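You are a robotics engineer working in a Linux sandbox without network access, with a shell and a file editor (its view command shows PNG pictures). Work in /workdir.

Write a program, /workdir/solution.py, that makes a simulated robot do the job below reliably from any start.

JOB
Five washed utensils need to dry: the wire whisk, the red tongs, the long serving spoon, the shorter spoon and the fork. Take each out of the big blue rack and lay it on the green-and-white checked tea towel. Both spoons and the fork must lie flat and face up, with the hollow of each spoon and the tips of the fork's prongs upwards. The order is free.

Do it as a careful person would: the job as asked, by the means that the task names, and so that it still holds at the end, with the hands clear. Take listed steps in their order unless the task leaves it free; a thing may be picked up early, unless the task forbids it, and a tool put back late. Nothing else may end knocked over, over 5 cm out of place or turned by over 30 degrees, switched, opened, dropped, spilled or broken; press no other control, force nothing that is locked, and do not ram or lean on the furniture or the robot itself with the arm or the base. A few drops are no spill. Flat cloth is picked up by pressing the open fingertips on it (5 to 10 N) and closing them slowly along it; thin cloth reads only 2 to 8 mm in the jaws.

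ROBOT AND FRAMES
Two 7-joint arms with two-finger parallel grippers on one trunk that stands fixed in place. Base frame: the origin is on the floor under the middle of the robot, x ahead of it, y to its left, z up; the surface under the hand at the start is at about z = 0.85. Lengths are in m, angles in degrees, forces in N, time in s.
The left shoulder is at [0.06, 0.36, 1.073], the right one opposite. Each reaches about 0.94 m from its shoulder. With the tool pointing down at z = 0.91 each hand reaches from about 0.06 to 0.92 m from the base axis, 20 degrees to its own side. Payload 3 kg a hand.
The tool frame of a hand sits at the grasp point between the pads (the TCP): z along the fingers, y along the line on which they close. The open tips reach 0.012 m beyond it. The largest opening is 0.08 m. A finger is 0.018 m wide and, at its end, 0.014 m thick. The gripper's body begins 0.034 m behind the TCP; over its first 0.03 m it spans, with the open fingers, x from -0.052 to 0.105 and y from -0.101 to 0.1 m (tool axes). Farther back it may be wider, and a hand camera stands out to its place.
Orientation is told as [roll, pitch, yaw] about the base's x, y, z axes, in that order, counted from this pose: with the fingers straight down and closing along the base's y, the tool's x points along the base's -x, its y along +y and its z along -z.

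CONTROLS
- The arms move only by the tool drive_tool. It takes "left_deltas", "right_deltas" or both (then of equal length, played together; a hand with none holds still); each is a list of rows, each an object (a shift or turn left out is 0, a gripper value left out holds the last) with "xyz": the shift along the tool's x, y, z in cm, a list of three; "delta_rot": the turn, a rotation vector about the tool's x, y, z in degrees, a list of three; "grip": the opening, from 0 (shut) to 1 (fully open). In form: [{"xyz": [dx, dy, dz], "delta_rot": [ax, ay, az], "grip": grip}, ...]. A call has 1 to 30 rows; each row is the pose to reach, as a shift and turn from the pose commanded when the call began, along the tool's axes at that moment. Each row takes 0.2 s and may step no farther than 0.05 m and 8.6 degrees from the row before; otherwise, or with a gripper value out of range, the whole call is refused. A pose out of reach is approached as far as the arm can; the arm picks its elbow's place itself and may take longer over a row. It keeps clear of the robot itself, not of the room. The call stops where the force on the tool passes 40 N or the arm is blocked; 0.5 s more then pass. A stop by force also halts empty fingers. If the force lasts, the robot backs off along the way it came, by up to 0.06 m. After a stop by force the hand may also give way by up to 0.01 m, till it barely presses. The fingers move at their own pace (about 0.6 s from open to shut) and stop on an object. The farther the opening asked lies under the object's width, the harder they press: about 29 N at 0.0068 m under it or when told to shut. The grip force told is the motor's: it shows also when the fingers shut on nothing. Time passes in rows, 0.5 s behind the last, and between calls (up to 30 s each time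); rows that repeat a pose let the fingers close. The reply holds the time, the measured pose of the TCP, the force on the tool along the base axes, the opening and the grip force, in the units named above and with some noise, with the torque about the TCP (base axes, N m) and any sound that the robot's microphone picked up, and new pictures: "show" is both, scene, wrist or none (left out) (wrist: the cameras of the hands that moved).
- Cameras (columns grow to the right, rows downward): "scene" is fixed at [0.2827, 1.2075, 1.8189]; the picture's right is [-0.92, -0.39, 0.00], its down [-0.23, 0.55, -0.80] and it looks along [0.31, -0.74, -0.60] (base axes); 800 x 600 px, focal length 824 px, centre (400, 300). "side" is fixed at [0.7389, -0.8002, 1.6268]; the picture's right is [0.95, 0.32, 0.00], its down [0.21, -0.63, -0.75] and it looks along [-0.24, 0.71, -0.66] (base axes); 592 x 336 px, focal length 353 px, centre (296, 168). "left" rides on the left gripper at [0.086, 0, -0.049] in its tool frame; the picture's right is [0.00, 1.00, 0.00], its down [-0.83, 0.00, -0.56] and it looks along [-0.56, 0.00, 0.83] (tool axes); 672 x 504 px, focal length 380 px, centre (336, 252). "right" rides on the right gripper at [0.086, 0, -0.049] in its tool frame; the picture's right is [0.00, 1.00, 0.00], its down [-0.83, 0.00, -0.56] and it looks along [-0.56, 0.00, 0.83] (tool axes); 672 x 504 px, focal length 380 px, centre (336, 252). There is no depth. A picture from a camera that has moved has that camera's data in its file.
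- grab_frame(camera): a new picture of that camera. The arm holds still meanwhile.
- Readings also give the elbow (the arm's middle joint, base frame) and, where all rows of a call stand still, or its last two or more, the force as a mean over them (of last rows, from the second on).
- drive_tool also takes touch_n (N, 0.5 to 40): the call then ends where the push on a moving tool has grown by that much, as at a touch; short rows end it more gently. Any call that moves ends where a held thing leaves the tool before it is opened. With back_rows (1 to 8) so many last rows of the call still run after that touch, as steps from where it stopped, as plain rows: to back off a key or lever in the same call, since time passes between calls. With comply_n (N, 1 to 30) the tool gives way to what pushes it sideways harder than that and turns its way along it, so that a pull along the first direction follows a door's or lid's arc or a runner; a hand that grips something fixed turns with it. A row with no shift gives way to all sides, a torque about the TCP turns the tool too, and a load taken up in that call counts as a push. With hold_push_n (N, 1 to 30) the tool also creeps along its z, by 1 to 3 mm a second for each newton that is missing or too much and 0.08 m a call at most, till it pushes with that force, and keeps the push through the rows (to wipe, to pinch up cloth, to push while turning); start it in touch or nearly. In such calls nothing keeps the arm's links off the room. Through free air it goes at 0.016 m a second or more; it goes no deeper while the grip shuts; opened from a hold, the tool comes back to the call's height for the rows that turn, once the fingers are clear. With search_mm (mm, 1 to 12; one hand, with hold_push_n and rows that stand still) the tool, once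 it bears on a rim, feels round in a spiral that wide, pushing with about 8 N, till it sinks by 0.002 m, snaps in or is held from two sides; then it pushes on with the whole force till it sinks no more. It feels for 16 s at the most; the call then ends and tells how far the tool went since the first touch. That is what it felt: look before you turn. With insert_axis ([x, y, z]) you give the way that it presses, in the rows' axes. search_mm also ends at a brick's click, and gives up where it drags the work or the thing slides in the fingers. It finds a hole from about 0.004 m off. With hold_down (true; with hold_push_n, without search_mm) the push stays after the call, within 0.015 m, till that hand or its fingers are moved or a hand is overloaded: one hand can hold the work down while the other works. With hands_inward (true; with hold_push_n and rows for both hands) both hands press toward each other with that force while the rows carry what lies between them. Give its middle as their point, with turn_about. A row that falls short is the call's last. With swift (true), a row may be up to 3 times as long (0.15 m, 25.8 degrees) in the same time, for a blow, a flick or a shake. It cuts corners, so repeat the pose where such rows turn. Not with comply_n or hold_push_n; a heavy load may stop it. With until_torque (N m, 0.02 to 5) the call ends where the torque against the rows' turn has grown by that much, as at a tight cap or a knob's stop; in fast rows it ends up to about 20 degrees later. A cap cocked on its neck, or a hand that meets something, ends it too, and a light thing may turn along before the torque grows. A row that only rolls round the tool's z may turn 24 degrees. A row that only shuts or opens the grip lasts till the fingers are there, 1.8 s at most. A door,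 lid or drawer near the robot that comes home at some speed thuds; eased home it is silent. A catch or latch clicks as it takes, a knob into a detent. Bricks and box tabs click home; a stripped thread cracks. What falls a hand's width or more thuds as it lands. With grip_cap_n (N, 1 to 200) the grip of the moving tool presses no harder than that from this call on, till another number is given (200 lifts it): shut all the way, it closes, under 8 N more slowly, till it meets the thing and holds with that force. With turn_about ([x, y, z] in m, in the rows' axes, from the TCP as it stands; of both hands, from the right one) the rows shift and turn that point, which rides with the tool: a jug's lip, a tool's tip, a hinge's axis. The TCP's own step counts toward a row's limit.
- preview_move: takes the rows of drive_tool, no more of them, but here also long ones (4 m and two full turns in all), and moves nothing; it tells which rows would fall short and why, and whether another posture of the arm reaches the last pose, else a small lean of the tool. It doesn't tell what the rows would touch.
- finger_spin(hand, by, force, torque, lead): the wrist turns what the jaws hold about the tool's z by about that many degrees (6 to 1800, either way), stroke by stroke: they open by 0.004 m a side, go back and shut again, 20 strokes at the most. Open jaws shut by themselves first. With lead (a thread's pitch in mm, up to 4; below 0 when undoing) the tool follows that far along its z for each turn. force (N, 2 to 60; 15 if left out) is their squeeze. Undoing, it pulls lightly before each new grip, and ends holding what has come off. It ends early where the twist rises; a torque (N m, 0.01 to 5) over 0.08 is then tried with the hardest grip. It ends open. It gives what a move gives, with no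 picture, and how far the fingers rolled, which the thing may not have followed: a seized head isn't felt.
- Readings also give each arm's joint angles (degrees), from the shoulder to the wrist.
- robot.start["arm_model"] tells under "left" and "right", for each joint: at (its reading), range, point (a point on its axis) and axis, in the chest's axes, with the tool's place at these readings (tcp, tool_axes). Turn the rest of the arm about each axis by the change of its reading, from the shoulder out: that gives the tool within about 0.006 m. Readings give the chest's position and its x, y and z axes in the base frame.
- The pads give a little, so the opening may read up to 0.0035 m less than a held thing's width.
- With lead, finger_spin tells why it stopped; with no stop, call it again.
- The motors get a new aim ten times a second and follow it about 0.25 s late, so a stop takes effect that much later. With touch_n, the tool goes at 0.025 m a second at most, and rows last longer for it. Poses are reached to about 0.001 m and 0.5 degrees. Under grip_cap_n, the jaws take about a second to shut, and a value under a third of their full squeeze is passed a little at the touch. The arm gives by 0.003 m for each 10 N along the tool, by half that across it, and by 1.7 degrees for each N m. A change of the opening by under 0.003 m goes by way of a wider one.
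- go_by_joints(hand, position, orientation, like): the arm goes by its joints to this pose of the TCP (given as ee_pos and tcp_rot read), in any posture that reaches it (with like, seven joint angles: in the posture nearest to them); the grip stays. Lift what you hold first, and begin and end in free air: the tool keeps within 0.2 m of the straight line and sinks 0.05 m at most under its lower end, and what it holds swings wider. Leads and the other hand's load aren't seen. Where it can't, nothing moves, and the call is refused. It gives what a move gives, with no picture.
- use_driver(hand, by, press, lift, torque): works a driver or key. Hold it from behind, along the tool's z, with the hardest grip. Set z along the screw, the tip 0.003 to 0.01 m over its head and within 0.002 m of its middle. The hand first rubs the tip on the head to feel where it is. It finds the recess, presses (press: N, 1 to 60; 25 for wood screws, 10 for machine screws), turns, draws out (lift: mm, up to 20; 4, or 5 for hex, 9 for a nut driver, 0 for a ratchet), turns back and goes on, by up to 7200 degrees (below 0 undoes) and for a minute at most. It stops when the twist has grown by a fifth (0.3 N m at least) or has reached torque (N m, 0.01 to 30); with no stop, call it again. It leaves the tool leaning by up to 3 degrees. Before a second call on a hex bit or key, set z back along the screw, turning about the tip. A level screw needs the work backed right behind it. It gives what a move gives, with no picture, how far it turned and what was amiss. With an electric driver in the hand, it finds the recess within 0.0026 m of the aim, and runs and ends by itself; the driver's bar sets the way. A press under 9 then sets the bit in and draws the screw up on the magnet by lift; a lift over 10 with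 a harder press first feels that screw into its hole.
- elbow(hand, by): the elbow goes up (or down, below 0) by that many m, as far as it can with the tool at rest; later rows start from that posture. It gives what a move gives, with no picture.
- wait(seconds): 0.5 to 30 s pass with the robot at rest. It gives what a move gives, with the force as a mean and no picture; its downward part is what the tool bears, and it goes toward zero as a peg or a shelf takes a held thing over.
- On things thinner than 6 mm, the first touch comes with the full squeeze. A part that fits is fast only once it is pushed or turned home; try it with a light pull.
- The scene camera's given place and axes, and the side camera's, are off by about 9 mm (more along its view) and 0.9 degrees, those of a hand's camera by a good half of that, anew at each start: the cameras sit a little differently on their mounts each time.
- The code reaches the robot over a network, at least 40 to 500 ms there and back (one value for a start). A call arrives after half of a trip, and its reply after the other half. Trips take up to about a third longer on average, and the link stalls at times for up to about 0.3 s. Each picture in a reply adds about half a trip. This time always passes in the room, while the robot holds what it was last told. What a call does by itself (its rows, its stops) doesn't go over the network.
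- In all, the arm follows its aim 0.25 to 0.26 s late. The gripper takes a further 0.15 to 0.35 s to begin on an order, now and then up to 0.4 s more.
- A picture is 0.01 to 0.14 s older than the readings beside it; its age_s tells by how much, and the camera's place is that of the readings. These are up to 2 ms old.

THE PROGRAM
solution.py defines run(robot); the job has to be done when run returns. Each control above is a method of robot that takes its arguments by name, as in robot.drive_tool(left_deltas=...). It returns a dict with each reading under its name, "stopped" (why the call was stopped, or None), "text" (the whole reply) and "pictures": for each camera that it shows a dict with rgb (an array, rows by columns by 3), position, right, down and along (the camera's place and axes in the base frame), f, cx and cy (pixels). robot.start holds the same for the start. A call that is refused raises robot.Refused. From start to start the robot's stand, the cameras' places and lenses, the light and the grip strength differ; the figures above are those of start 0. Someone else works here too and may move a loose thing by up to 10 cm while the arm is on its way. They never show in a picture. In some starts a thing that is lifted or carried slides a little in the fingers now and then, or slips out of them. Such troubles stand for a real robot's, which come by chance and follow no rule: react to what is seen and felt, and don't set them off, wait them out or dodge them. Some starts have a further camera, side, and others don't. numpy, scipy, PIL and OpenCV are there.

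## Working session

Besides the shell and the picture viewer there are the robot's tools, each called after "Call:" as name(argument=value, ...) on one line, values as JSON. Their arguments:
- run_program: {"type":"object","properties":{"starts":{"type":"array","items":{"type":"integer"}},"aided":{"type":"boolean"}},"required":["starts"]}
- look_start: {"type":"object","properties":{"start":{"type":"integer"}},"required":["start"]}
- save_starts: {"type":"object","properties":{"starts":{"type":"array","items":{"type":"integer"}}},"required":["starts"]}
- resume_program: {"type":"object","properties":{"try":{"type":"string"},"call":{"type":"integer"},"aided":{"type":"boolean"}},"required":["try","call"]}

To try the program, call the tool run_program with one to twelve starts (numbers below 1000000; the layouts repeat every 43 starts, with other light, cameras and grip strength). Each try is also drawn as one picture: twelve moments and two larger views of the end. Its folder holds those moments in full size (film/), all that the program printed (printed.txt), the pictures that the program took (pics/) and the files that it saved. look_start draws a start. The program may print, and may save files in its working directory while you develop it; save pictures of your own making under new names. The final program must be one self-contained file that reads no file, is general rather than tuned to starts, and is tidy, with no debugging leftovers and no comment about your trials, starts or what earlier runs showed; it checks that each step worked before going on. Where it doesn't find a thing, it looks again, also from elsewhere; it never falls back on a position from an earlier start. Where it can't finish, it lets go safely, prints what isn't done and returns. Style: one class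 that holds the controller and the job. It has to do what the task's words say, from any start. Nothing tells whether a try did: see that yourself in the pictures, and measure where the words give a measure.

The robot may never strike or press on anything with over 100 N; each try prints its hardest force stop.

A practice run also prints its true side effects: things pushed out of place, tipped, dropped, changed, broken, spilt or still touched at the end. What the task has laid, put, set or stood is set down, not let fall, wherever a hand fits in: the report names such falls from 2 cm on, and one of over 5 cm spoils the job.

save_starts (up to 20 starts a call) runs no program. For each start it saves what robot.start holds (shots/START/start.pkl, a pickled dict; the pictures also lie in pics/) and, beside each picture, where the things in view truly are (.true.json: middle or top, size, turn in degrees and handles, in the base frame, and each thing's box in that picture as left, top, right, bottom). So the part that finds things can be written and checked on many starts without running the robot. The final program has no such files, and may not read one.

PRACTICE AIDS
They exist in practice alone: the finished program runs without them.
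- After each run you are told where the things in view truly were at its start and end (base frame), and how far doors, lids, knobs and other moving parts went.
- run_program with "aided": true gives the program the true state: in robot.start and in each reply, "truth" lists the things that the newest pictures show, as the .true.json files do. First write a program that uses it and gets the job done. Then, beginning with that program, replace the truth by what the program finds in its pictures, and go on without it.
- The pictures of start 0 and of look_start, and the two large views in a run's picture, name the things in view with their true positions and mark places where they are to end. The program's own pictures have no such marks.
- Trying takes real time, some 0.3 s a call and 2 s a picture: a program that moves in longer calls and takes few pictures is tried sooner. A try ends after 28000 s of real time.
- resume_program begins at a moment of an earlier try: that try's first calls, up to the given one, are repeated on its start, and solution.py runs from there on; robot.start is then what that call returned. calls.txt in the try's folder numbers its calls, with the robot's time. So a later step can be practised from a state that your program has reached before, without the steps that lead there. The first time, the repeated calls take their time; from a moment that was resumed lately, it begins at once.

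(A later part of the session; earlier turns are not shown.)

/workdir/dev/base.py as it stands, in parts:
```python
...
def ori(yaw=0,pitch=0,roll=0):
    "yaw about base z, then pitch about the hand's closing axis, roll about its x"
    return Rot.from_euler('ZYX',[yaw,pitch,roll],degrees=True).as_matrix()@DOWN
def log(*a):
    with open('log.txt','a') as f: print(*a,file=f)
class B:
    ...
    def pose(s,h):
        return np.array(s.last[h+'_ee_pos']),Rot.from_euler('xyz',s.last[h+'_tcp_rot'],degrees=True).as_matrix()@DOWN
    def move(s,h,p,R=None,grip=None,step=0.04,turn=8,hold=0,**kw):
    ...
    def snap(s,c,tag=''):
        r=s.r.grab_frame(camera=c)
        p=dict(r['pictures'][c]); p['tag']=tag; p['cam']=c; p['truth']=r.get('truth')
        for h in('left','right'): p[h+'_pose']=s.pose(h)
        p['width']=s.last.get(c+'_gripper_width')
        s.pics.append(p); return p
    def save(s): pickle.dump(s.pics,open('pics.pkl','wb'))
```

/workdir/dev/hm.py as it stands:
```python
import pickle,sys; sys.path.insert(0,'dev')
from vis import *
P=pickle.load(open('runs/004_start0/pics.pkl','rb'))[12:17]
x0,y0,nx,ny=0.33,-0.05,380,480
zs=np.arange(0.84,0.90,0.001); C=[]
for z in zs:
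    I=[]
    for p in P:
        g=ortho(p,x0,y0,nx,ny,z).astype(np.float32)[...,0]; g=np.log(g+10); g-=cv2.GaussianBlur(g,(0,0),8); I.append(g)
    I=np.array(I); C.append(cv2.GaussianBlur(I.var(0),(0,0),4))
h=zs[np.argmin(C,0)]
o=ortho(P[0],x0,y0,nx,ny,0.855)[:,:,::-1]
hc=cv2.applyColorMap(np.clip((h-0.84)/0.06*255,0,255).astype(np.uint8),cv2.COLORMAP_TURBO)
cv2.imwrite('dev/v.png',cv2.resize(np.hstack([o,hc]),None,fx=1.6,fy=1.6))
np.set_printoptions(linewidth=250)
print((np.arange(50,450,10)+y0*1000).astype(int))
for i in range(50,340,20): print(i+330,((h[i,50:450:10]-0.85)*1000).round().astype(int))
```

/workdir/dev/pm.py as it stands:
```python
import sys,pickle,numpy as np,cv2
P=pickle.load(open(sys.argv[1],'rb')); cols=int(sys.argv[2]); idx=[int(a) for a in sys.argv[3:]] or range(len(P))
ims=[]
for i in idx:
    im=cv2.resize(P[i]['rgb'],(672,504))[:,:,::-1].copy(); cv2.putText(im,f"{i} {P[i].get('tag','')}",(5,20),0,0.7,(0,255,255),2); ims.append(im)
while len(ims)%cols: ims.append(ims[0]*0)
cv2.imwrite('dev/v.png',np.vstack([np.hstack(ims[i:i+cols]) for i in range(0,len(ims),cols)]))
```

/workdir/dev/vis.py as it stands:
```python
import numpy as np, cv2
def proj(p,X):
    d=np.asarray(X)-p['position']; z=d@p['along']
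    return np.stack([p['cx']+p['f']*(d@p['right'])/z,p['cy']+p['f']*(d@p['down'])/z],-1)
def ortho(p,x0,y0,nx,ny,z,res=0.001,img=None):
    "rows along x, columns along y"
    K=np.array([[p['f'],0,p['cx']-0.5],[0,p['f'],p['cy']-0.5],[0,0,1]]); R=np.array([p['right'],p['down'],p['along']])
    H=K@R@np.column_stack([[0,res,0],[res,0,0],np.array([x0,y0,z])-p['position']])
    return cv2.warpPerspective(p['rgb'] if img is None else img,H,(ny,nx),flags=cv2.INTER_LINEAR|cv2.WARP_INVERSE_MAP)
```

```bash
cd /workdir; for d in $(ls -d runs/* | tail -8); do echo $d; grep -E "^== .* [12]|STOP|\['" $d/log.txt | cut -c1-260; tail -5 $d/log.txt | awk '{printf "%s ", $NF}'; echo; done
```

```text
runs/006_start1
STOP stopped in row 5 (right hand): the held thing left the tool; the commanded pose is now the measured one
== fork 1
== fork 2
STOP stopped in row 1 (right hand): the held thing left the tool; the commanded pose is now the measured one
1 15 1 1 5 
runs/006_start11
== tongs 1
STOP stopped in row 9 (right hand): the force on the tool passed its limit at 40 N (the readings are from after the stop); the commanded pose is now the measured one
touch 105.9 [0.3607, -0.3158, 0.8755] [0.0, -0.1, 90.2] [0.2, -0.5, -0.3] 0.0405 0.0 ['stops so far: 1, the hardest at 40 N']
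shut 108.5 [0.3608, -0.3161, 0.8776] [0.0, -0.1, 90.2] [0.3, -0.3, 0.2] 0.0069 34.9 ['stops so far: 1, the hardest at 40 N']
lift 110.0 [0.3567, -0.3129, 1.0008] [0.1, -0.1, 90.2] [-0.1, -0.4, -1.2] 0.0069 34.8 ['stops so far: 1, the hardest at 40 N']
carry 113.3 [0.4763, 0.0076, 0.9981] [0.2, 0.3, -173.6] [-1.0, -0.6, -0.2] 0.0067 35.1 ['stops so far: 1, the hardest at 40 N']
down 114.8 [0.4762, 0.0086, 0.9014] [-0.2, -0.2, -173.8] [0.5, 0.3, 0.1] 0.0067 34.9 ['stops so far: 1, the hardest at 40 N']
set 117.5 [0.4766, 0.0082, 0.8701] [0.1, 0.3, -173.5] [-0.4, 0.7, 0.8] 0.0071 34.8 ['stops so far: 1, the hardest at 40 N']
open 119.3 [0.4767, 0.0083, 0.8701] [0.2, -0.2, -173.5] [-0.3, 0.5, 0.1] 0.0189 0.1 ['stops so far: 1, the hardest at 40 N']
touch 132.1 [0.6228, -0.2867, 0.8753] [-0.2, 0.2, 90.0] [-0.3, -0.2, 0.1] 0.0551 0.8 ['stops so far: 1, the hardest at 40 N']
shut 134.9 [0.6227, -0.2866, 0.877] [-0.3, 0.2, 90.0] [-1.1, 0.2, 1.0] 0.0191 34.9 ['stops so far: 1, the hardest at 40 N']
lift 136.5 [0.6206, -0.2859, 1.0013] [0.2, -0.1, 90.0] [0.2, -0.7, -0.2] 0.0191 34.9 ['stops so far: 1, the hardest at 40 N']
carry 141.2 [0.4126, 0.3065, 0.998] [-0.1, -0.1, -173.5] [0.5, 0.5, -1.1] 0.0191 35.0 ['stops so far: 1, the hardest at 40 N']
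down 142.7 [0.4108, 0.3065, 0.9011] [-0.1, -0.1, -173.5] [-0.8, -0.2, 0.0] 0.0191 35.5 ['stops so far: 1, the hardest at 40 N']
set 145.4 [0.4119, 0.3082, 0.8667] [0.3, 0.1, -173.5] [-0.1, -0.5, 1.7] 0.0191 35.2 ['stops so far: 1, the hardest at 40 N']
open 148.2 [0.4114, 0.3083, 0.8664] [0.3, 0.1, -173.5] [0.8, 0.3, 2.2] 0.0312 0.0 ['stops so far: 1, the hardest at 40 N']
0 13 0 1 5 
runs/006_start3
STOP stopped in row 8 (right hand): the force on the tool passed its limit at 40 N (the readings are from after the stop); the commanded pose is now the measured one
touch 93.4 [0.4697, -0.2655, 0.8754] [0.0, 0.1, 89.9] [-1.5, 0.2, 0.3] 0.039 0.1 ['stops so far: 1, the hardest at 40 N']
shut 97.0 [0.4696, -0.2652, 0.8773] [0.0, 0.2, 89.9] [-0.2, 0.2, 0.1] 0.0076 20.7 ['stops so far: 1, the hardest at 40 N']
lift 99.0 [0.4702, -0.267, 0.9997] [0.1, 0.2, 89.9] [0.2, 0.6, 0.4] 0.0076 21.2 ['stops so far: 1, the hardest at 40 N']
carry 103.0 [0.5483, 0.1061, 1.0032] [0.2, -0.1, 6.7] [0.9, -0.3, -0.3] 0.0076 20.8 ['stops so far: 1, the hardest at 40 N']
down 105.7 [0.5528, 0.1036, 0.8993] [0.1, 0.0, 6.3] [0.1, 0.7, 0.5] 0.0076 21.2 ['stops so far: 1, the hardest at 40 N']
set 108.7 [0.5488, 0.105, 0.8661] [0.1, 0.0, 6.3] [0.1, -0.4, 1.0] 0.0076 21.4 ['stops so far: 1, the hardest at 40 N']
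open 110.9 [0.5487, 0.1049, 0.8663] [0.1, 0.0, 6.6] [0.1, -0.2, -0.2] 0.0195 0.1 ['stops so far: 1, the hardest at 40 N']
touch 125.8 [0.4094, -0.2653, 0.8754] [-0.1, -0.1, 90.2] [-0.5, -0.6, 1.3] 0.0397 0.1 ['stops so far: 1, the hardest at 40 N']
shut 130.0 [0.4077, -0.2654, 0.8775] [-0.1, -0.1, 90.2] [0.4, 0.4, 0.4] 0.0075 20.4 ['stops so far: 1, the hardest at 40 N']
lift 132.0 [0.4085, -0.2643, 1.0004] [0.3, -0.1, 89.7] [-0.5, -0.7, -0.4] 0.0075 21.0 ['stops so far: 1, the hardest at 40 N']
carry 136.2 [0.5248, 0.0611, 0.9986] [0.4, 0.1, -173.6] [-0.8, 0.1, -0.3] 0.0076 20.9 ['stops so far: 1, the hardest at 40 N']
down 138.8 [0.5246, 0.0609, 0.8995] [-0.1, 0.4, -173.2] [0.4, -0.4, -0.7] 0.0076 21.4 ['stops so far: 1, the hardest at 40 N']
set 141.9 [0.5239, 0.0621, 0.8664] [0.0, 0.0, -173.5] [-0.7, 0.0, 0.5] 0.0076 20.5 ['stops so far: 1, the hardest at 40 N']
open 144.0 [0.5239, 0.0621, 0.8664] [0.0, 0.0, -173.5] [-0.2, -0.1, 0.8] 0.0193 0.1 ['stops so far: 1, the hardest at 40 N']
touch 158.6 [0.6718, -0.235, 0.8756] [-0.1, -0.1, 90.1] [-0.3, -0.9, 0.2] 0.0557 0.1 ['stops so far: 1, the hardest at 40 N']
shut 162.6 [0.6723, -0.2361, 0.8775] [-0.2, -0.1, 90.1] [-0.4, -0.4, 0.2] 0.0195 20.9 ['stops so far: 1, the hardest at 40 N']
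lift 164.7 [0.6716, -0.234, 0.9998] [0.2, 0.0, 90.1] [0.1, 0.9, -1.1] 0.0195 20.8 ['stops so far: 1, the hardest at 40 N']
carry 169.7 [0.4765, 0.3165, 1.0] [0.0, 0.4, 179.4] [-0.3, 0.3, -1.3] 0.0195 20.9 ['stops so far: 1, the hardest at 40 N']
down 171.8 [0.4731, 0.3234, 0.9792] [-0.1, -0.1, -179.3] [0.2, -0.4, -1.6] 0.0195 20.8 ['stops so far: 1, the hardest at 40 N']
set 177.4 [0.465, 0.3373, 0.9191] [-0.2, 0.3, -176.3] [-0.3, -0.2, 0.2] 0.0195 21.1 ['stops so far: 1, the hardest at 40 N']
open 179.4 [0.4651, 0.3372, 0.9189] [-0.2, 0.3, -176.3] [-0.4, 0.2, 0.9] 0.0317 0.1 ['stops so far: 1, the hardest at 40 N']
15 4 0 2 1 
runs/006_start4
STOP stopped in row 9 (right hand): the force on the tool passed its limit at 40 N (the readings are from after the stop); the commanded pose is now the measured one
touch 103.2 [0.359, -0.4651, 0.8754] [0.1, 0.2, 89.9] [-0.9, 0.2, 0.4] 0.0399 0.0 ['stops so far: 1, the hardest at 40 N']
shut 105.8 [0.3589, -0.4654, 0.8774] [0.2, 0.2, 89.9] [-0.2, -0.4, 0.1] 0.0071 38.9 ['stops so far: 1, the hardest at 40 N']
lift 107.4 [0.3586, -0.4646, 1.0001] [0.2, 0.2, 89.9] [-0.4, 0.8, -0.1] 0.007 39.0 ['stops so far: 1, the hardest at 40 N']
carry 110.8 [0.473, -0.1369, 1.0002] [-0.2, 0.3, -173.3] [-0.6, -0.3, -0.1] 0.007 38.8 ['stops so far: 1, the hardest at 40 N']
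down 112.6 [0.475, -0.1389, 0.9001] [-0.1, 0.1, -173.5] [-0.1, -0.1, -0.2] 0.007 39.1 ['stops so far: 1, the hardest at 40 N']
set 115.5 [0.474, -0.1372, 0.8668] [-0.1, 0.2, -173.5] [-0.1, 1.1, 0.2] 0.007 38.6 ['stops so far: 1, the hardest at 40 N']
open 117.1 [0.474, -0.1371, 0.8667] [0.4, 0.2, -173.5] [-0.5, 0.7, -0.7] 0.0188 0.1 ['stops so far: 1, the hardest at 40 N']
touch 128.6 [0.6222, -0.4342, 0.8755] [0.2, 0.4, 90.2] [0.7, -0.1, 0.9] 0.0548 0.1 ['stops so far: 1, the hardest at 40 N']
shut 131.4 [0.6224, -0.4341, 0.8781] [0.2, 0.4, 90.2] [0.3, -0.8, 0.1] 0.0192 39.4 ['stops so far: 1, the hardest at 40 N']
lift 133.1 [0.6191, -0.4363, 1.0012] [0.1, -0.1, 89.8] [1.1, 0.3, -1.6] 0.0192 39.0 ['stops so far: 1, the hardest at 40 N']
carry 137.2 [0.4108, 0.1588, 0.9986] [0.1, 0.4, -173.5] [1.3, 0.6, -1.0] 0.0192 39.1 ['stops so far: 1, the hardest at 40 N']
down 138.7 [0.4108, 0.159, 0.9007] [-0.3, 0.0, -173.5] [0.5, -0.1, -0.2] 0.0192 39.1 ['stops so far: 1, the hardest at 40 N']
set 141.6 [0.4119, 0.1586, 0.8665] [-0.3, 0.1, -173.5] [0.5, 0.3, 1.6] 0.0192 39.3 ['stops so far: 1, the hardest at 40 N']
open 143.8 [0.4114, 0.1585, 0.8662] [0.1, -0.2, -173.6] [0.2, -0.2, 2.8] 0.029 0.1 ['stops so far: 1, the hardest at 40 N']
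1 11 1 0 6 
runs/006_start5
STOP stopped in row 8 (right hand): the force on the tool passed its limit at 40 N (the readings are from after the stop); the commanded pose is now the measured one
touch 19.4 [0.491, -0.4102, 0.8753] [0.1, 0.0, 89.9] [-0.5, -0.3, 0.0] 0.04 0.1 ['stops so far: 1, the hardest at 40 N']
shut 22.1 [0.4911, -0.4104, 0.8766] [0.1, 0.1, 89.9] [0.4, -0.4, 0.3] 0.0113 38.0 ['stops so far: 1, the hardest at 40 N']
lift 23.8 [0.4893, -0.4112, 1.0016] [0.1, -0.1, 89.9] [0.4, -0.6, 0.0] 0.0113 38.3 ['stops so far: 1, the hardest at 40 N']
carry 27.9 [0.4807, 0.1713, 0.9986] [-0.1, -0.2, 6.6] [-0.4, 0.2, -0.5] 0.0113 37.7 ['stops so far: 1, the hardest at 40 N']
down 29.7 [0.4795, 0.1697, 0.9009] [-0.1, -0.2, 6.6] [-0.7, 0.2, -0.2] 0.0113 38.6 ['stops so far: 1, the hardest at 40 N']
set 32.6 [0.482, 0.1694, 0.8657] [0.0, 0.2, 6.6] [0.9, 0.4, 0.3] 0.0113 37.8 ['stops so far: 1, the hardest at 40 N']
open 34.5 [0.4819, 0.1684, 0.8658] [0.0, 0.2, 6.1] [0.2, 0.7, 0.1] 0.0233 0.1 ['stops so far: 1, the hardest at 40 N']
touch 47.4 [0.5572, -0.3958, 0.8753] [0.0, 0.0, 90.0] [0.0, -0.2, 1.4] 0.0701 0.2 ['stops so far: 1, the hardest at 40 N']
shut 51.5 [0.5575, -0.3961, 0.8773] [0.0, 0.4, 90.2] [0.5, 0.0, -0.7] 0.0124 35.7 ['stops so far: 1, the hardest at 40 N']
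lift 53.2 [0.5573, -0.395, 1.0004] [0.1, -0.3, 89.7] [-0.3, 0.5, -1.5] 0.0124 34.7 ['stops so far: 1, the hardest at 40 N']
carry 56.8 [0.4434, 0.0564, 0.9971] [0.2, 0.1, -173.5] [-0.2, -0.1, -0.4] 0.0124 35.5 ['stops so far: 1, the hardest at 40 N']
down 58.5 [0.4418, 0.0574, 0.9009] [0.1, 0.1, -173.6] [-0.4, -0.2, -1.3] 0.0124 35.3 ['stops so far: 1, the hardest at 40 N']
set 61.2 [0.4433, 0.0561, 0.8705] [0.0, -0.1, -173.5] [-0.7, -0.3, -1.1] 0.0124 35.2 ['stops so far: 1, the hardest at 40 N']
open 63.1 [0.4434, 0.0563, 0.8708] [0.0, 0.0, -173.5] [-0.1, -0.4, 0.4] 0.0524 0.1 ['stops so far: 1, the hardest at 40 N']
touch 77.9 [0.4185, -0.4159, 0.8754] [0.0, -0.2, 89.9] [0.6, 0.8, 0.4] 0.0403 0.0 ['stops so far: 1, the hardest at 40 N']
shut 80.7 [0.4184, -0.4154, 0.8775] [0.0, 0.3, 89.9] [0.8, 0.4, -0.3] 0.0073 37.6 ['stops so far: 1, the hardest at 40 N']
lift 82.3 [0.4202, -0.4154, 1.0018] [-0.1, -0.2, 89.9] [-0.1, 0.1, -0.5] 0.0073 38.3 ['stops so far: 1, the hardest at 40 N']
carry 86.2 [0.4987, -0.0455, 0.9987] [0.0, -0.3, 6.9] [0.1, 0.2, -0.3] 0.0073 37.9 ['stops so far: 1, the hardest at 40 N']
down 88.1 [0.4991, -0.0489, 0.8982] [0.0, 0.2, 6.3] [0.4, -0.8, -1.4] 0.0073 37.4 ['stops so far: 1, the hardest at 40 N']
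set 91.0 [0.4993, -0.0466, 0.8665] [0.0, 0.2, 6.3] [-0.5, 0.1, -0.2] 0.0073 37.9 ['stops so far: 1, the hardest at 40 N']
open 93.6 [0.4994, -0.0456, 0.8657] [0.0, 0.2, 6.3] [-0.9, -1.5, 1.6] 0.0191 0.0 ['stops so far: 1, the hardest at 40 N']
touch 105.4 [0.3581, -0.4168, 0.8754] [0.1, 0.4, 90.1] [1.1, 0.1, 1.0] 0.0401 0.0 ['stops so far: 1, the hardest at 40 N']
shut 108.2 [0.3581, -0.416, 0.8771] [0.1, 0.4, 90.2] [-0.1, 0.6, -0.4] 0.0071 37.5 ['stops so far: 1, the hardest at 40 N']
lift 109.8 [0.3586, -0.4155, 1.0014] [-0.1, 0.0, 90.1] [-0.1, 0.0, -0.5] 0.007 37.6 ['stops so far: 1, the hardest at 40 N']
carry 113.4 [0.4759, -0.0902, 1.001] [-0.3, -0.1, -173.8] [-0.6, -0.5, 0.6] 0.007 38.1 ['stops so far: 1, the hardest at 40 N']
down 115.3 [0.4746, -0.0905, 0.8987] [0.4, 0.0, -173.4] [-0.8, -0.6, 0.1] 0.007 37.7 ['stops so far: 1, the hardest at 40 N']
set 118.1 [0.4748, -0.0898, 0.866] [-0.1, 0.1, -173.5] [-0.1, -0.5, 0.8] 0.007 38.2 ['stops so far: 1, the hardest at 40 N']
open 120.0 [0.4747, -0.0898, 0.8662] [-0.1, 0.1, -173.5] [0.8, 0.4, 0.9] 0.0192 0.0 ['stops so far: 1, the hardest at 40 N']
touch 132.1 [0.6215, -0.3862, 0.8755] [0.1, 0.3, 90.1] [0.5, -0.3, 0.6] 0.0557 0.2 ['stops so far: 1, the hardest at 40 N']
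shut 135.2 [0.6215, -0.3868, 0.8773] [0.1, 0.0, 90.3] [-0.7, -0.1, -0.2] 0.019 37.6 ['stops so far: 1, the hardest at 40 N']
lift 136.9 [0.6216, -0.3837, 0.9989] [0.1, 0.0, 89.7] [0.1, 0.3, -1.2] 0.019 38.7 ['stops so far: 1, the hardest at 40 N']
carry 141.1 [0.4118, 0.2082, 0.9977] [-0.2, 0.3, -173.3] [0.6, -0.9, -1.0] 0.019 38.1 ['stops so far: 1, the hardest at 40 N']
down 142.8 [0.4097, 0.2073, 0.9028] [0.2, 0.2, -173.4] [-0.1, 0.8, 0.1] 0.019 37.7 ['stops so far: 1, the hardest at 40 N']
set 145.9 [0.4101, 0.2069, 0.8664] [-0.1, 0.1, -173.4] [0.2, 0.8, 0.8] 0.019 37.9 ['stops so far: 1, the hardest at 40 N']
open 147.5 [0.4091, 0.2067, 0.8666] [-0.2, -0.5, -173.9] [0.6, 0.5, 0.9] 0.0311 0.1 ['stops so far: 1, the hardest at 40 N']
0 7 0 2 5 
runs/006_start6
0 2 0 1 31 
runs/006_start7
1 3 0 1 4 
runs/006_start8
STOP stopped in row 8 (right hand): the force on the tool passed its limit at 40 N (the readings are from after the stop); the commanded pose is now the measured one
touch 19.8 [0.4904, -0.4097, 0.8753] [0.0, -0.3, 90.0] [-0.1, -0.9, 0.7] 0.0399 0.1 ['stops so far: 1, the hardest at 40 N']
shut 22.9 [0.4901, -0.4096, 0.8775] [0.0, -0.3, 90.0] [-0.1, -0.5, 0.2] 0.0083 43.2 ['stops so far: 1, the hardest at 40 N']
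lift 24.7 [0.4902, -0.4098, 0.9993] [0.1, -0.3, 90.0] [0.6, 0.1, -0.8] 0.0083 43.0 ['stops so far: 1, the hardest at 40 N']
carry 29.1 [0.4795, 0.1698, 0.9966] [-0.3, 0.0, 6.9] [-0.2, 0.0, -0.7] 0.0083 43.2 ['stops so far: 1, the hardest at 40 N']
down 31.2 [0.4807, 0.1688, 0.901] [-0.2, -0.1, 6.3] [0.7, 0.2, -0.1] 0.0083 43.1 ['stops so far: 1, the hardest at 40 N']
set 34.3 [0.4816, 0.17, 0.866] [0.2, -0.1, 6.3] [0.2, -0.9, 1.6] 0.0083 43.1 ['stops so far: 1, the hardest at 40 N']
open 36.3 [0.4815, 0.17, 0.866] [0.2, -0.1, 6.3] [0.3, 0.0, -0.4] 0.0203 0.1 ['stops so far: 1, the hardest at 40 N']
touch 51.8 [0.5572, -0.3957, 0.8754] [0.0, 0.2, 89.8] [1.0, -0.4, -1.1] 0.0702 0.0 ['stops so far: 1, the hardest at 40 N']
shut 56.0 [0.5574, -0.3956, 0.877] [0.0, 0.1, 90.2] [-0.7, -0.7, 1.6] 0.0124 42.8 ['stops so far: 1, the hardest at 40 N']
lift 57.9 [0.5566, -0.3959, 0.9998] [0.1, 0.1, 90.2] [-0.5, -0.5, -1.9] 0.0124 42.3 ['stops so far: 1, the hardest at 40 N']
carry 61.9 [0.4447, 0.0579, 1.001] [-0.2, 0.3, -173.9] [-0.5, 0.3, -0.6] 0.0124 42.7 ['stops so far: 1, the hardest at 40 N']
down 64.2 [0.4439, 0.0566, 0.9007] [0.0, -0.1, -173.4] [-0.9, 0.8, -1.9] 0.0124 42.7 ['stops so far: 1, the hardest at 40 N']
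set 67.4 [0.4438, 0.056, 0.8661] [-0.1, 0.4, -173.3] [0.4, 0.0, 0.4] 0.0124 42.4 ['stops so far: 1, the hardest at 40 N']
open 69.6 [0.4438, 0.056, 0.8662] [-0.2, -0.1, -173.3] [-0.9, 0.0, 0.0] 0.0524 0.0 ['stops so far: 1, the hardest at 40 N']
touch 86.2 [0.421, -0.414, 0.8754] [-0.1, -0.2, 89.8] [-0.1, 0.2, -0.1] 0.0402 0.0 ['stops so far: 1, the hardest at 40 N']
shut 89.4 [0.4209, -0.414, 0.8774] [-0.1, -0.2, 89.8] [0.8, 0.7, -0.4] 0.0075 43.0 ['stops so far: 1, the hardest at 40 N']
lift 92.0 [0.42, -0.4146, 0.9999] [-0.1, -0.3, 89.8] [-0.9, 1.0, -0.1] 0.0075 43.2 ['stops so far: 1, the hardest at 40 N']
carry 96.2 [0.5001, -0.049, 0.9989] [-0.4, 0.4, 6.8] [-0.1, 0.6, -0.1] 0.0075 43.5 ['stops so far: 1, the hardest at 40 N']
down 99.1 [0.5017, -0.0464, 0.898] [0.3, -0.2, 6.3] [-0.4, 0.4, -0.5] 0.0075 43.0 ['stops so far: 1, the hardest at 40 N']
set 102.0 [0.5002, -0.0471, 0.8664] [-0.2, -0.2, 6.3] [-0.1, -0.2, 1.0] 0.0076 43.1 ['stops so far: 1, the hardest at 40 N']
open 103.8 [0.5003, -0.0471, 0.8663] [-0.2, -0.2, 6.8] [0.2, 0.2, 0.6] 0.0197 0.0 ['stops so far: 1, the hardest at 40 N']
touch 116.7 [0.3583, -0.4154, 0.8753] [0.0, -0.1, 90.0] [-0.8, 0.4, 0.2] 0.0397 0.4 ['stops so far: 1, the hardest at 40 N']
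shut 119.8 [0.3585, -0.4152, 0.877] [-0.1, -0.1, 90.0] [0.3, 0.1, 0.6] 0.0073 43.3 ['stops so far: 1, the hardest at 40 N']
lift 121.6 [0.3575, -0.4155, 0.9995] [0.0, -0.1, 90.0] [0.4, -1.3, -1.2] 0.0072 43.0 ['stops so far: 1, the hardest at 40 N']
carry 125.7 [0.4772, -0.0913, 0.9984] [0.2, -0.3, -173.6] [0.3, 0.8, -1.0] 0.0072 43.0 ['stops so far: 1, the hardest at 40 N']
down 127.7 [0.4749, -0.0922, 0.9012] [0.0, 0.2, -173.7] [0.1, -0.3, -0.4] 0.0072 43.2 ['stops so far: 1, the hardest at 40 N']
set 130.8 [0.4764, -0.091, 0.866] [0.0, 0.1, -173.2] [-0.5, -0.3, 1.4] 0.0072 42.8 ['stops so far: 1, the hardest at 40 N']
open 132.6 [0.4763, -0.091, 0.866] [0.0, 0.1, -173.2] [-0.1, -0.3, 1.3] 0.0192 0.0 ['stops so far: 1, the hardest at 40 N']
touch 146.0 [0.623, -0.386, 0.8753] [0.1, -0.1, 89.8] [1.2, 1.2, 1.1] 0.0553 0.3 ['stops so far: 1, the hardest at 40 N']
shut 149.3 [0.6232, -0.3859, 0.8775] [0.2, -0.1, 89.8] [0.1, -1.1, 0.6] 0.019 43.4 ['stops so far: 1, the hardest at 40 N']
lift 151.1 [0.6207, -0.3849, 0.9999] [0.1, 0.3, 90.2] [1.1, -0.8, -1.0] 0.0191 42.7 ['stops so far: 1, the hardest at 40 N']
carry 155.6 [0.4127, 0.2055, 0.9999] [-0.2, 0.0, -173.6] [1.1, -1.2, -0.3] 0.0191 43.4 ['stops so far: 1, the hardest at 40 N']
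down 157.6 [0.4121, 0.2061, 0.9004] [0.0, 0.3, -173.7] [-0.7, 0.3, -0.1] 0.0191 42.7 ['stops so far: 1, the hardest at 40 N']
set 160.7 [0.4132, 0.2066, 0.8672] [0.2, 0.1, -173.2] [1.0, -0.1, 1.4] 0.0191 43.0 ['stops so far: 1, the hardest at 40 N']
open 162.5 [0.4118, 0.206, 0.8683] [-0.1, -0.2, -173.2] [0.0, -1.2, 0.5] 0.0311 0.1 ['stops so far: 1, the hardest at 40 N']
16 1 2 0 6 
```

```bash
cd /workdir
for s in 1 11 8 4; do echo "--- $s"; grep -vE "^(down|open|set)" runs/006_start$s/log.txt | cut -c1-130 | sed "s/\['stops.*//" > /tmp/l$s; done; grep -A12 "== tongs 0" /tmp/l1; grep -A26 "== fork 0" /tmp/l1; echo ---11; grep -A12 "== tongs 0" /tmp/l11; grep -B3 -A2 STOP /tmp/l11;  echo ---8; head -8 /tmp/l8; echo ---4; grep -B3 -A2 STOP /tmp/l4; grep -n -B2 -A1 -i "limit" runs/006_start8/calls.txt | cut -c1-250 | head
```

```text
--- 1
--- 11
--- 8
--- 4
== tongs 0
touch 57.7 [0.5567, -0.4445, 0.8752] [0.0, -0.1, 90.1] [-0.4, 0.9, -0.5] 0.0699 0.1 []
shut 61.5 [0.5561, -0.4447, 0.8778] [-0.2, 0.0, 90.1] [0.4, 0.1, 2.7] 0.0038 23.3 []
lift 63.6 [0.5565, -0.4474, 1.0009] [-0.2, 0.0, 90.1] [1.1, -0.4, -1.3] 0.0038 23.1 []
   moved whisk [0.63, -0.48, 0.89] -90.0 -> [0.634, -0.48, 0.89] -88.0 0
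   moved tongs [0.575, -0.475, 0.878] -90.0 -> [0.551, -0.433, 1.001] -96.0 0
carry 67.8 [0.4468, 0.0099, 0.9966] [0.0, -0.5, -173.6] [0.3, -0.2, -1.5] 0.0038 23.0 []
   moved tongs [0.551, -0.433, 1.001] -96.0 -> [0.434, 0.002, 0.997] 0.0 1
   moved tongs [0.434, 0.002, 0.997] 0.0 -> [0.43, 0.002, 0.867] 1.0 1
== spoon 0
touch 94.3 [0.4189, -0.4648, 0.8755] [0.2, 0.1, 90.1] [-0.7, -0.5, -0.1] 0.0398 0.1 []
shut 97.6 [0.4184, -0.4652, 0.877] [0.2, 0.1, 90.1] [-0.2, 0.0, 0.7] 0.0075 23.0 []
lift 99.6 [0.4182, -0.4655, 1.0003] [0.0, -0.2, 90.0] [-0.2, -1.0, 0.4] 0.0075 22.8 []
== fork 0
touch 126.9 [0.3596, -0.4652, 0.8753] [0.1, 0.0, 89.8] [-0.7, -1.4, 1.6] 0.0403 0.0 []
shut 130.2 [0.3605, -0.4646, 0.8776] [0.1, 0.0, 89.8] [1.2, -0.5, 1.0] 0.0076 23.0 []
STOP stopped in row 5 (right hand): the held thing left the tool; the commanded pose is now the measured one
lift 132.6 [0.3561, -0.4653, 1.0007] [-0.1, 0.1, 90.4] [-0.1, 0.4, -0.2] 0.0002 16.5 []
   moved fork [0.35, -0.48, 0.874] -90.0 -> [0.363, -0.468, 0.874] -93.0 0
== fork 1
touch 144.9 [0.3708, -0.453, 0.8754] [0.2, -0.1, 87.0] [0.1, 0.4, 0.0] 0.0397 0.0 []
shut 148.2 [0.3708, -0.4531, 0.8774] [0.2, -0.1, 87.0] [0.1, -1.2, 0.7] 0.0075 23.1 []
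lift 150.2 [0.3708, -0.4536, 1.0007] [-0.2, 0.1, 87.0] [-0.8, -0.2, -0.6] 0.0 17.6 []
   moved fork [0.363, -0.468, 0.874] -93.0 -> [0.369, -0.466, 0.874] -93.0 0
== fork 2
STOP stopped in row 1 (right hand): the held thing left the tool; the commanded pose is now the measured one
touch 162.8 [0.3777, -0.4503, 0.8753] [0.0, -0.1, 87.0] [-0.3, 0.1, 0.7] 0.0402 0.1 []
shut 166.3 [0.3782, -0.4512, 0.8776] [0.0, -0.1, 86.7] [-0.5, -0.1, 0.5] 0.0074 23.0 []
lift 168.3 [0.3775, -0.451, 1.0005] [-0.1, -0.1, 87.2] [0.6, 0.6, -0.6] 0.0071 23.0 []
   moved fork [0.369, -0.466, 0.874] -93.0 -> [0.377, -0.465, 0.996] -93.0 2
carry 172.6 [0.4743, -0.136, 0.9966] [0.1, 0.0, -173.6] [-0.6, -0.5, -0.6] 0.007 23.3 []
   moved fork [0.377, -0.465, 0.996] -93.0 -> [0.488, -0.135, 0.991] 6.0 4
   moved fork [0.488, -0.135, 0.991] 6.0 -> [0.488, -0.136, 0.863] 7.0 1
== whisk 0
touch 194.9 [0.6248, -0.4345, 0.8754] [0.1, -0.1, 92.0] [0.1, 0.5, 0.4] 0.0551 0.1 []
shut 198.4 [0.6251, -0.4344, 0.8775] [0.1, -0.1, 92.1] [0.5, 0.6, -0.5] 0.0196 22.8 []
lift 200.4 [0.6227, -0.436, 1.0021] [0.0, -0.2, 92.0] [-0.1, 0.1, -1.1] 0.0196 23.0 []
   moved whisk [0.634, -0.48, 0.89] -88.0 -> [0.625, -0.481, 1.014] -88.0 4
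carry 205.2 [0.4141, 0.1614, 0.9989] [-0.1, 0.1, -173.4] [-0.3, -0.7, -0.6] 0.0196 23.4 []
   moved whisk [0.625, -0.481, 1.014] -88.0 -> [0.459, 0.168, 1.011] 7.0 4
---11
== tongs 0
touch 41.5 [0.5544, -0.2962, 0.8991] [0.3, 0.1, 90.0] [0.1, 0.2, 0.2] 0.07 0.0 []
shut 44.2 [0.5544, -0.2963, 0.901] [0.2, 0.1, 90.0] [-0.6, -0.4, 0.8] 0.0 26.2 []
lift 45.6 [0.5556, -0.2944, 1.0004] [0.2, 0.1, 90.0] [-0.4, 1.3, -0.2] 0.0 26.1 []
   moved tongs [0.575, -0.325, 0.878] -90.0 -> [0.504, -0.298, 0.878] -66.0 0
== tongs 1
touch 54.1 [0.4762, -0.2785, 0.8754] [0.0, -0.1, 113.9] [0.0, -0.9, 0.4] 0.07 0.1 []
shut 56.8 [0.4755, -0.2789, 0.8762] [-0.1, -0.1, 113.9] [-0.4, -0.1, 0.3] 0.0123 35.4 []
lift 58.4 [0.4747, -0.2779, 1.0003] [0.1, 0.1, 114.2] [-0.4, -0.3, -2.3] 0.0123 35.1 []
   moved tongs [0.504, -0.298, 0.878] -66.0 -> [0.484, -0.304, 1.002] -73.0 0
carry 61.3 [0.4441, 0.1557, 0.9984] [0.0, 0.1, -173.5] [0.6, -0.2, -0.7] 0.0123 35.2 []
   moved tongs [0.484, -0.304, 1.002] -73.0 -> [0.472, 0.157, 1.0] -1.0 0
   moved tongs [0.472, 0.157, 1.0] -1.0 -> [0.469, 0.175, 0.867] 7.0 1
   moved spoon [0.42, -0.329, 0.995] -90.0 -> [0.486, 0.049, 0.996] -173.0 0
   moved spoon [0.486, 0.049, 0.996] -173.0 -> [0.484, 0.054, 0.862] -173.0 11
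== fork 0
STOP stopped in row 9 (right hand): the force on the tool passed its limit at 40 N (the readings are from after the stop); the com
touch 105.9 [0.3607, -0.3158, 0.8755] [0.0, -0.1, 90.2] [0.2, -0.5, -0.3] 0.0405 0.0 
shut 108.5 [0.3608, -0.3161, 0.8776] [0.0, -0.1, 90.2] [0.3, -0.3, 0.2] 0.0069 34.9 
---8
== serving spoon 0
STOP stopped in row 8 (right hand): the force on the tool passed its limit at 40 N (the readings are from after the stop); the com
touch 19.8 [0.4904, -0.4097, 0.8753] [0.0, -0.3, 90.0] [-0.1, -0.9, 0.7] 0.0399 0.1 
shut 22.9 [0.4901, -0.4096, 0.8775] [0.0, -0.3, 90.0] [-0.1, -0.5, 0.2] 0.0083 43.2 
lift 24.7 [0.4902, -0.4098, 0.9993] [0.1, -0.3, 90.0] [0.6, 0.1, -0.8] 0.0083 43.0 
   moved serving spoon [0.49, -0.43, 0.874] -90.0 -> [0.491, -0.375, 0.996] -90.0 15
carry 29.1 [0.4795, 0.1698, 0.9966] [-0.3, 0.0, 6.9] [-0.2, 0.0, -0.7] 0.0083 43.2 
   moved serving spoon [0.491, -0.375, 0.996] -90.0 -> [0.515, 0.172, 0.993] -173.0 15
---4
   moved spoon [0.421, -0.478, 0.999] -90.0 -> [0.488, -0.1, 0.995] -173.0 1
   moved spoon [0.488, -0.1, 0.995] -173.0 -> [0.485, -0.097, 0.861] -172.0 3
== fork 0
STOP stopped in row 9 (right hand): the force on the tool passed its limit at 40 N (the readings are from after the stop); the com
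touch 103.2 [0.359, -0.4651, 0.8754] [0.1, 0.2, 89.9] [-0.9, 0.2, 0.4] 0.0399 0.0 
shut 105.8 [0.3589, -0.4654, 0.8774] [0.2, 0.2, 89.9] [-0.2, -0.4, 0.1] 0.0071 38.9 
```

```bash
cd /workdir
cat > dev/ba.py <<'E'
import pickle,sys; sys.path.insert(0,'dev')
from vis import *
from scipy.spatial.transform import Rotation as Rot
np.set_printoptions(precision=4,suppress=True,linewidth=200)
for r in ('004_start0','006_start11'):
    P=pickle.load(open(f'runs/{r}/pics.pkl','rb'))
    for p in P[:12:2]:
        t,R=p[p['cam']+'_pose']; C=np.array([p['right'],p['down'],p['along']]).T
        print(p['tag'][:8],R.T@(p['position']-t),Rot.from_matrix(R.T@C).as_euler('xyz',degrees=True))
E
python3 dev/ba.py
```

```text
rack [ 0.0854  0.0009 -0.0494] [-34.1061  -0.0104  89.8152]
near [ 0.0869  0.0003 -0.0494] [-34.1231   0.0033  89.8815]
near [ 0.0867  0.0006 -0.0495] [-34.0779   0.0109  89.9056]
near [ 0.0873  0.0004 -0.0491] [-34.2033   0.0707  89.859 ]
near0 [ 0.0854  0.001  -0.0492] [-34.2876   0.0977  89.9452]
near0 [ 0.085   0.0009 -0.0491] [-34.3162   0.1052  89.9173]
towel0 [ 0.0846  0.001  -0.0482] [-34.1241   0.0217  90.066 ]
hover se [ 0.085  -0.0005 -0.0483] [-34.1424   0.0077  90.1072]
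carry se [ 0.0846  0.0004 -0.0485] [-34.1253  -0.1632  90.0103]
hover to [ 0.0843 -0.0007 -0.0485] [-34.0316   0.0471  90.1347]
rack0 [ 0.0844 -0.0008 -0.0486] [-34.0775   0.0716  89.995 ]
lift ton [ 0.0848 -0.0009 -0.0483] [-34.1821   0.0595  90.069 ]
```

```bash
cd /workdir
cat dev/base.py > solution.py; cat >> solution.py <<'E'
def run(robot):
    b=B(robot)
    T={t['name']:t for t in robot.start['truth']}
    rk=np.array(T['blue cup rack']['centre']); tw=np.array(T['checked tea towel']['centre'])
    def view(pt,yaw,pitch,dist,tag,roll=0):
        R=ori(yaw,pitch,roll); a=np.radians(34-12); d=R@np.array([-np.sin(a),0,np.cos(a)])
        p=np.array([pt[0],pt[1],0.86])-d*dist-R@np.array([0.086,0,-0.049])
        r=b.move('right',p,R,hold=1,grip=1); log(tag,np.round(p,3),r['right_ee_pos'],r['right_tcp_rot'],r['right_joint angles']); b.snap('right',tag)
    b.move('left',[0.35,0.55,1.25],ori(0,0))
    for yaw,pitch in ((0,5),(0,20),(45,10),(90,10),(135,15),(180,20),(180,32)):
        view(tw,yaw,pitch,0.38,'towel')
    b.move('right',b.pose('right')[0],ori(90,10))
    view(rk,90,22,0.48,'rack')
    view(rk,0,22,0.48,'rack')
    for dx in (-0.105,0.0,0.105):
        view(rk+[dx,0.02,0],0,22,0.22,'top')
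        view(rk+[dx,0.02,0],0,-15,0.22,'side')
    b.move('right',b.pose('right')[0]+[0,0,0.05],ori(90,0))
    for dx in (-0.105,0.0,0.105):
        view(rk+[dx,0.02,0],180,22,0.22,'top')
        view(rk+[dx,0.02,0],180,-10 if dx<0.1 else 0,0.22,'side')
    b.save()
E
```

```text
(no output)
```

Call:
run_program(starts=[3,26], aided=true)

```text
start 3: the program ran to its end; ended at 70 s after 45 calls; force stops 0; side effects: none; picture: runs/007_start3/film.png
truly, at the start (base frame, m): whisk middle [0.68, -0.28, 0.89], turned -90.0 degrees; checked tea towel middle [0.524, 0.2, 0.858]; tongs middle [0.625, -0.275, 0.878], turned -90.0 degrees; serving spoon middle [0.54, -0.28, 0.874], turned -90.0 degrees; spoon middle [0.47, -0.28, 0.872], turned -90.0 degrees; fork middle [0.4, -0.28, 0.874], turned -90.0 degrees; blue cup rack middle [0.54, -0.3, 0.901], turned -90.0 degrees; tumbler middle [0.84, 0.25, 0.896], turned -90.0 degrees; espresso cup middle [0.83, 0.1, 0.878], turned -110.0 degrees; mug middle [0.88, 0.402, 0.897], turned -90.0 degrees; wine glass middle [0.89, -0.01, 0.952], turned -90.0 degrees; milk pan middle [0.68, 0.64, 0.899], turned 90.0 degrees; middle bench drawer middle [0.468, 0.21, 0.713], slid to 0.0 (shut 0.0, open 0.4)
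truly, at the end (base frame, m): whisk middle [0.68, -0.28, 0.89], turned -90.0 degrees; checked tea towel middle [0.524, 0.2, 0.858]; tongs middle [0.625, -0.275, 0.878], turned -90.0 degrees; serving spoon middle [0.54, -0.28, 0.874], turned -90.0 degrees; spoon middle [0.47, -0.28, 0.872], turned -90.0 degrees; fork middle [0.4, -0.28, 0.874], turned -90.0 degrees; blue cup rack middle [0.54, -0.3, 0.901], turned -90.0 degrees; saucer middle [0.875, -0.426, 0.879], turned -89.0 degrees; used side plate middle [0.91, -0.15, 0.86], turned -90.0 degrees; right bench drawer middle [0.468, -0.283, 0.713], slid to 0.0 (shut 0.0, open 0.4); wine glass middle [0.89, -0.01, 0.952], turned -90.0 degrees; dish brush middle [1.023, -0.17, 0.87], turned -88.0 degrees
truly, parts that move: middle bench drawer slides from 0 (shut) to 400 (open) mm: 0 at the start, 0 to 0 on the way, 0 at the end; right bench drawer slides from 0 (shut) to 400 (open) mm: 0 at the start, 0 to 0 on the way, 0 at the end

start 26: the program ran to its end; ended at 64 s after 45 calls; force stops 0; side effects: none; picture: runs/007_start26/film.png
truly, at the start (base frame, m): whisk middle [0.58, -0.48, 0.89], turned -90.0 degrees; checked tea towel middle [0.424, 0.0, 0.858]; tongs middle [0.525, -0.475, 0.878], turned -90.0 degrees; serving spoon middle [0.44, -0.48, 0.874], turned -90.0 degrees; spoon middle [0.37, -0.48, 0.872], turned -90.0 degrees; fork middle [0.3, -0.48, 0.874], turned -90.0 degrees; blue cup rack middle [0.44, -0.5, 0.901], turned -90.0 degrees; tumbler middle [0.74, 0.05, 0.896], turned -90.0 degrees
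truly, at the end (base frame, m): whisk middle [0.58, -0.48, 0.89], turned -90.0 degrees; checked tea towel middle [0.424, 0.0, 0.858]; tongs middle [0.525, -0.475, 0.878], turned -90.0 degrees; serving spoon middle [0.44, -0.48, 0.874], turned -90.0 degrees; spoon middle [0.37, -0.48, 0.872], turned -90.0 degrees; fork middle [0.3, -0.48, 0.874], turned -90.0 degrees; blue cup rack middle [0.44, -0.5, 0.901], turned -90.0 degrees; saucer middle [0.775, -0.626, 0.879], turned -89.0 degrees; saucer middle [0.775, -0.625, 0.866], turned -93.0 degrees; used side plate middle [0.81, -0.35, 0.86], turned -90.0 degrees; right bench drawer middle [0.368, -0.483, 0.713], slid to 0.0 (shut 0.0, open 0.4); wine glass middle [0.79, -0.21, 0.952], turned -90.0 degrees; spray bottle trigger middle [0.92, -0.534, 1.075], turned to -0.0 degrees (shut 0.0, open 20.0); tea-stained mug middle [0.512, 0.56, 0.897], turned 85.0 degrees; spray bottle middle [0.92, -0.57, 0.985], turned -90.0 degrees; dish brush middle [0.923, -0.37, 0.87], turned -88.0 degrees
truly, parts that move: middle bench drawer slides from 0 (shut) to 400 (open) mm: 0 at the start, 0 to 0 on the way, 0 at the end; right bench drawer slides from 0 (shut) to 400 (open) mm: 0 at the start, 0 to 0 on the way, 0 at the end; spray bottle trigger turns from 0 (shut) to 20 (open) degrees: -0 at the start, -0 to -0 on the way, -0 at the end
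```

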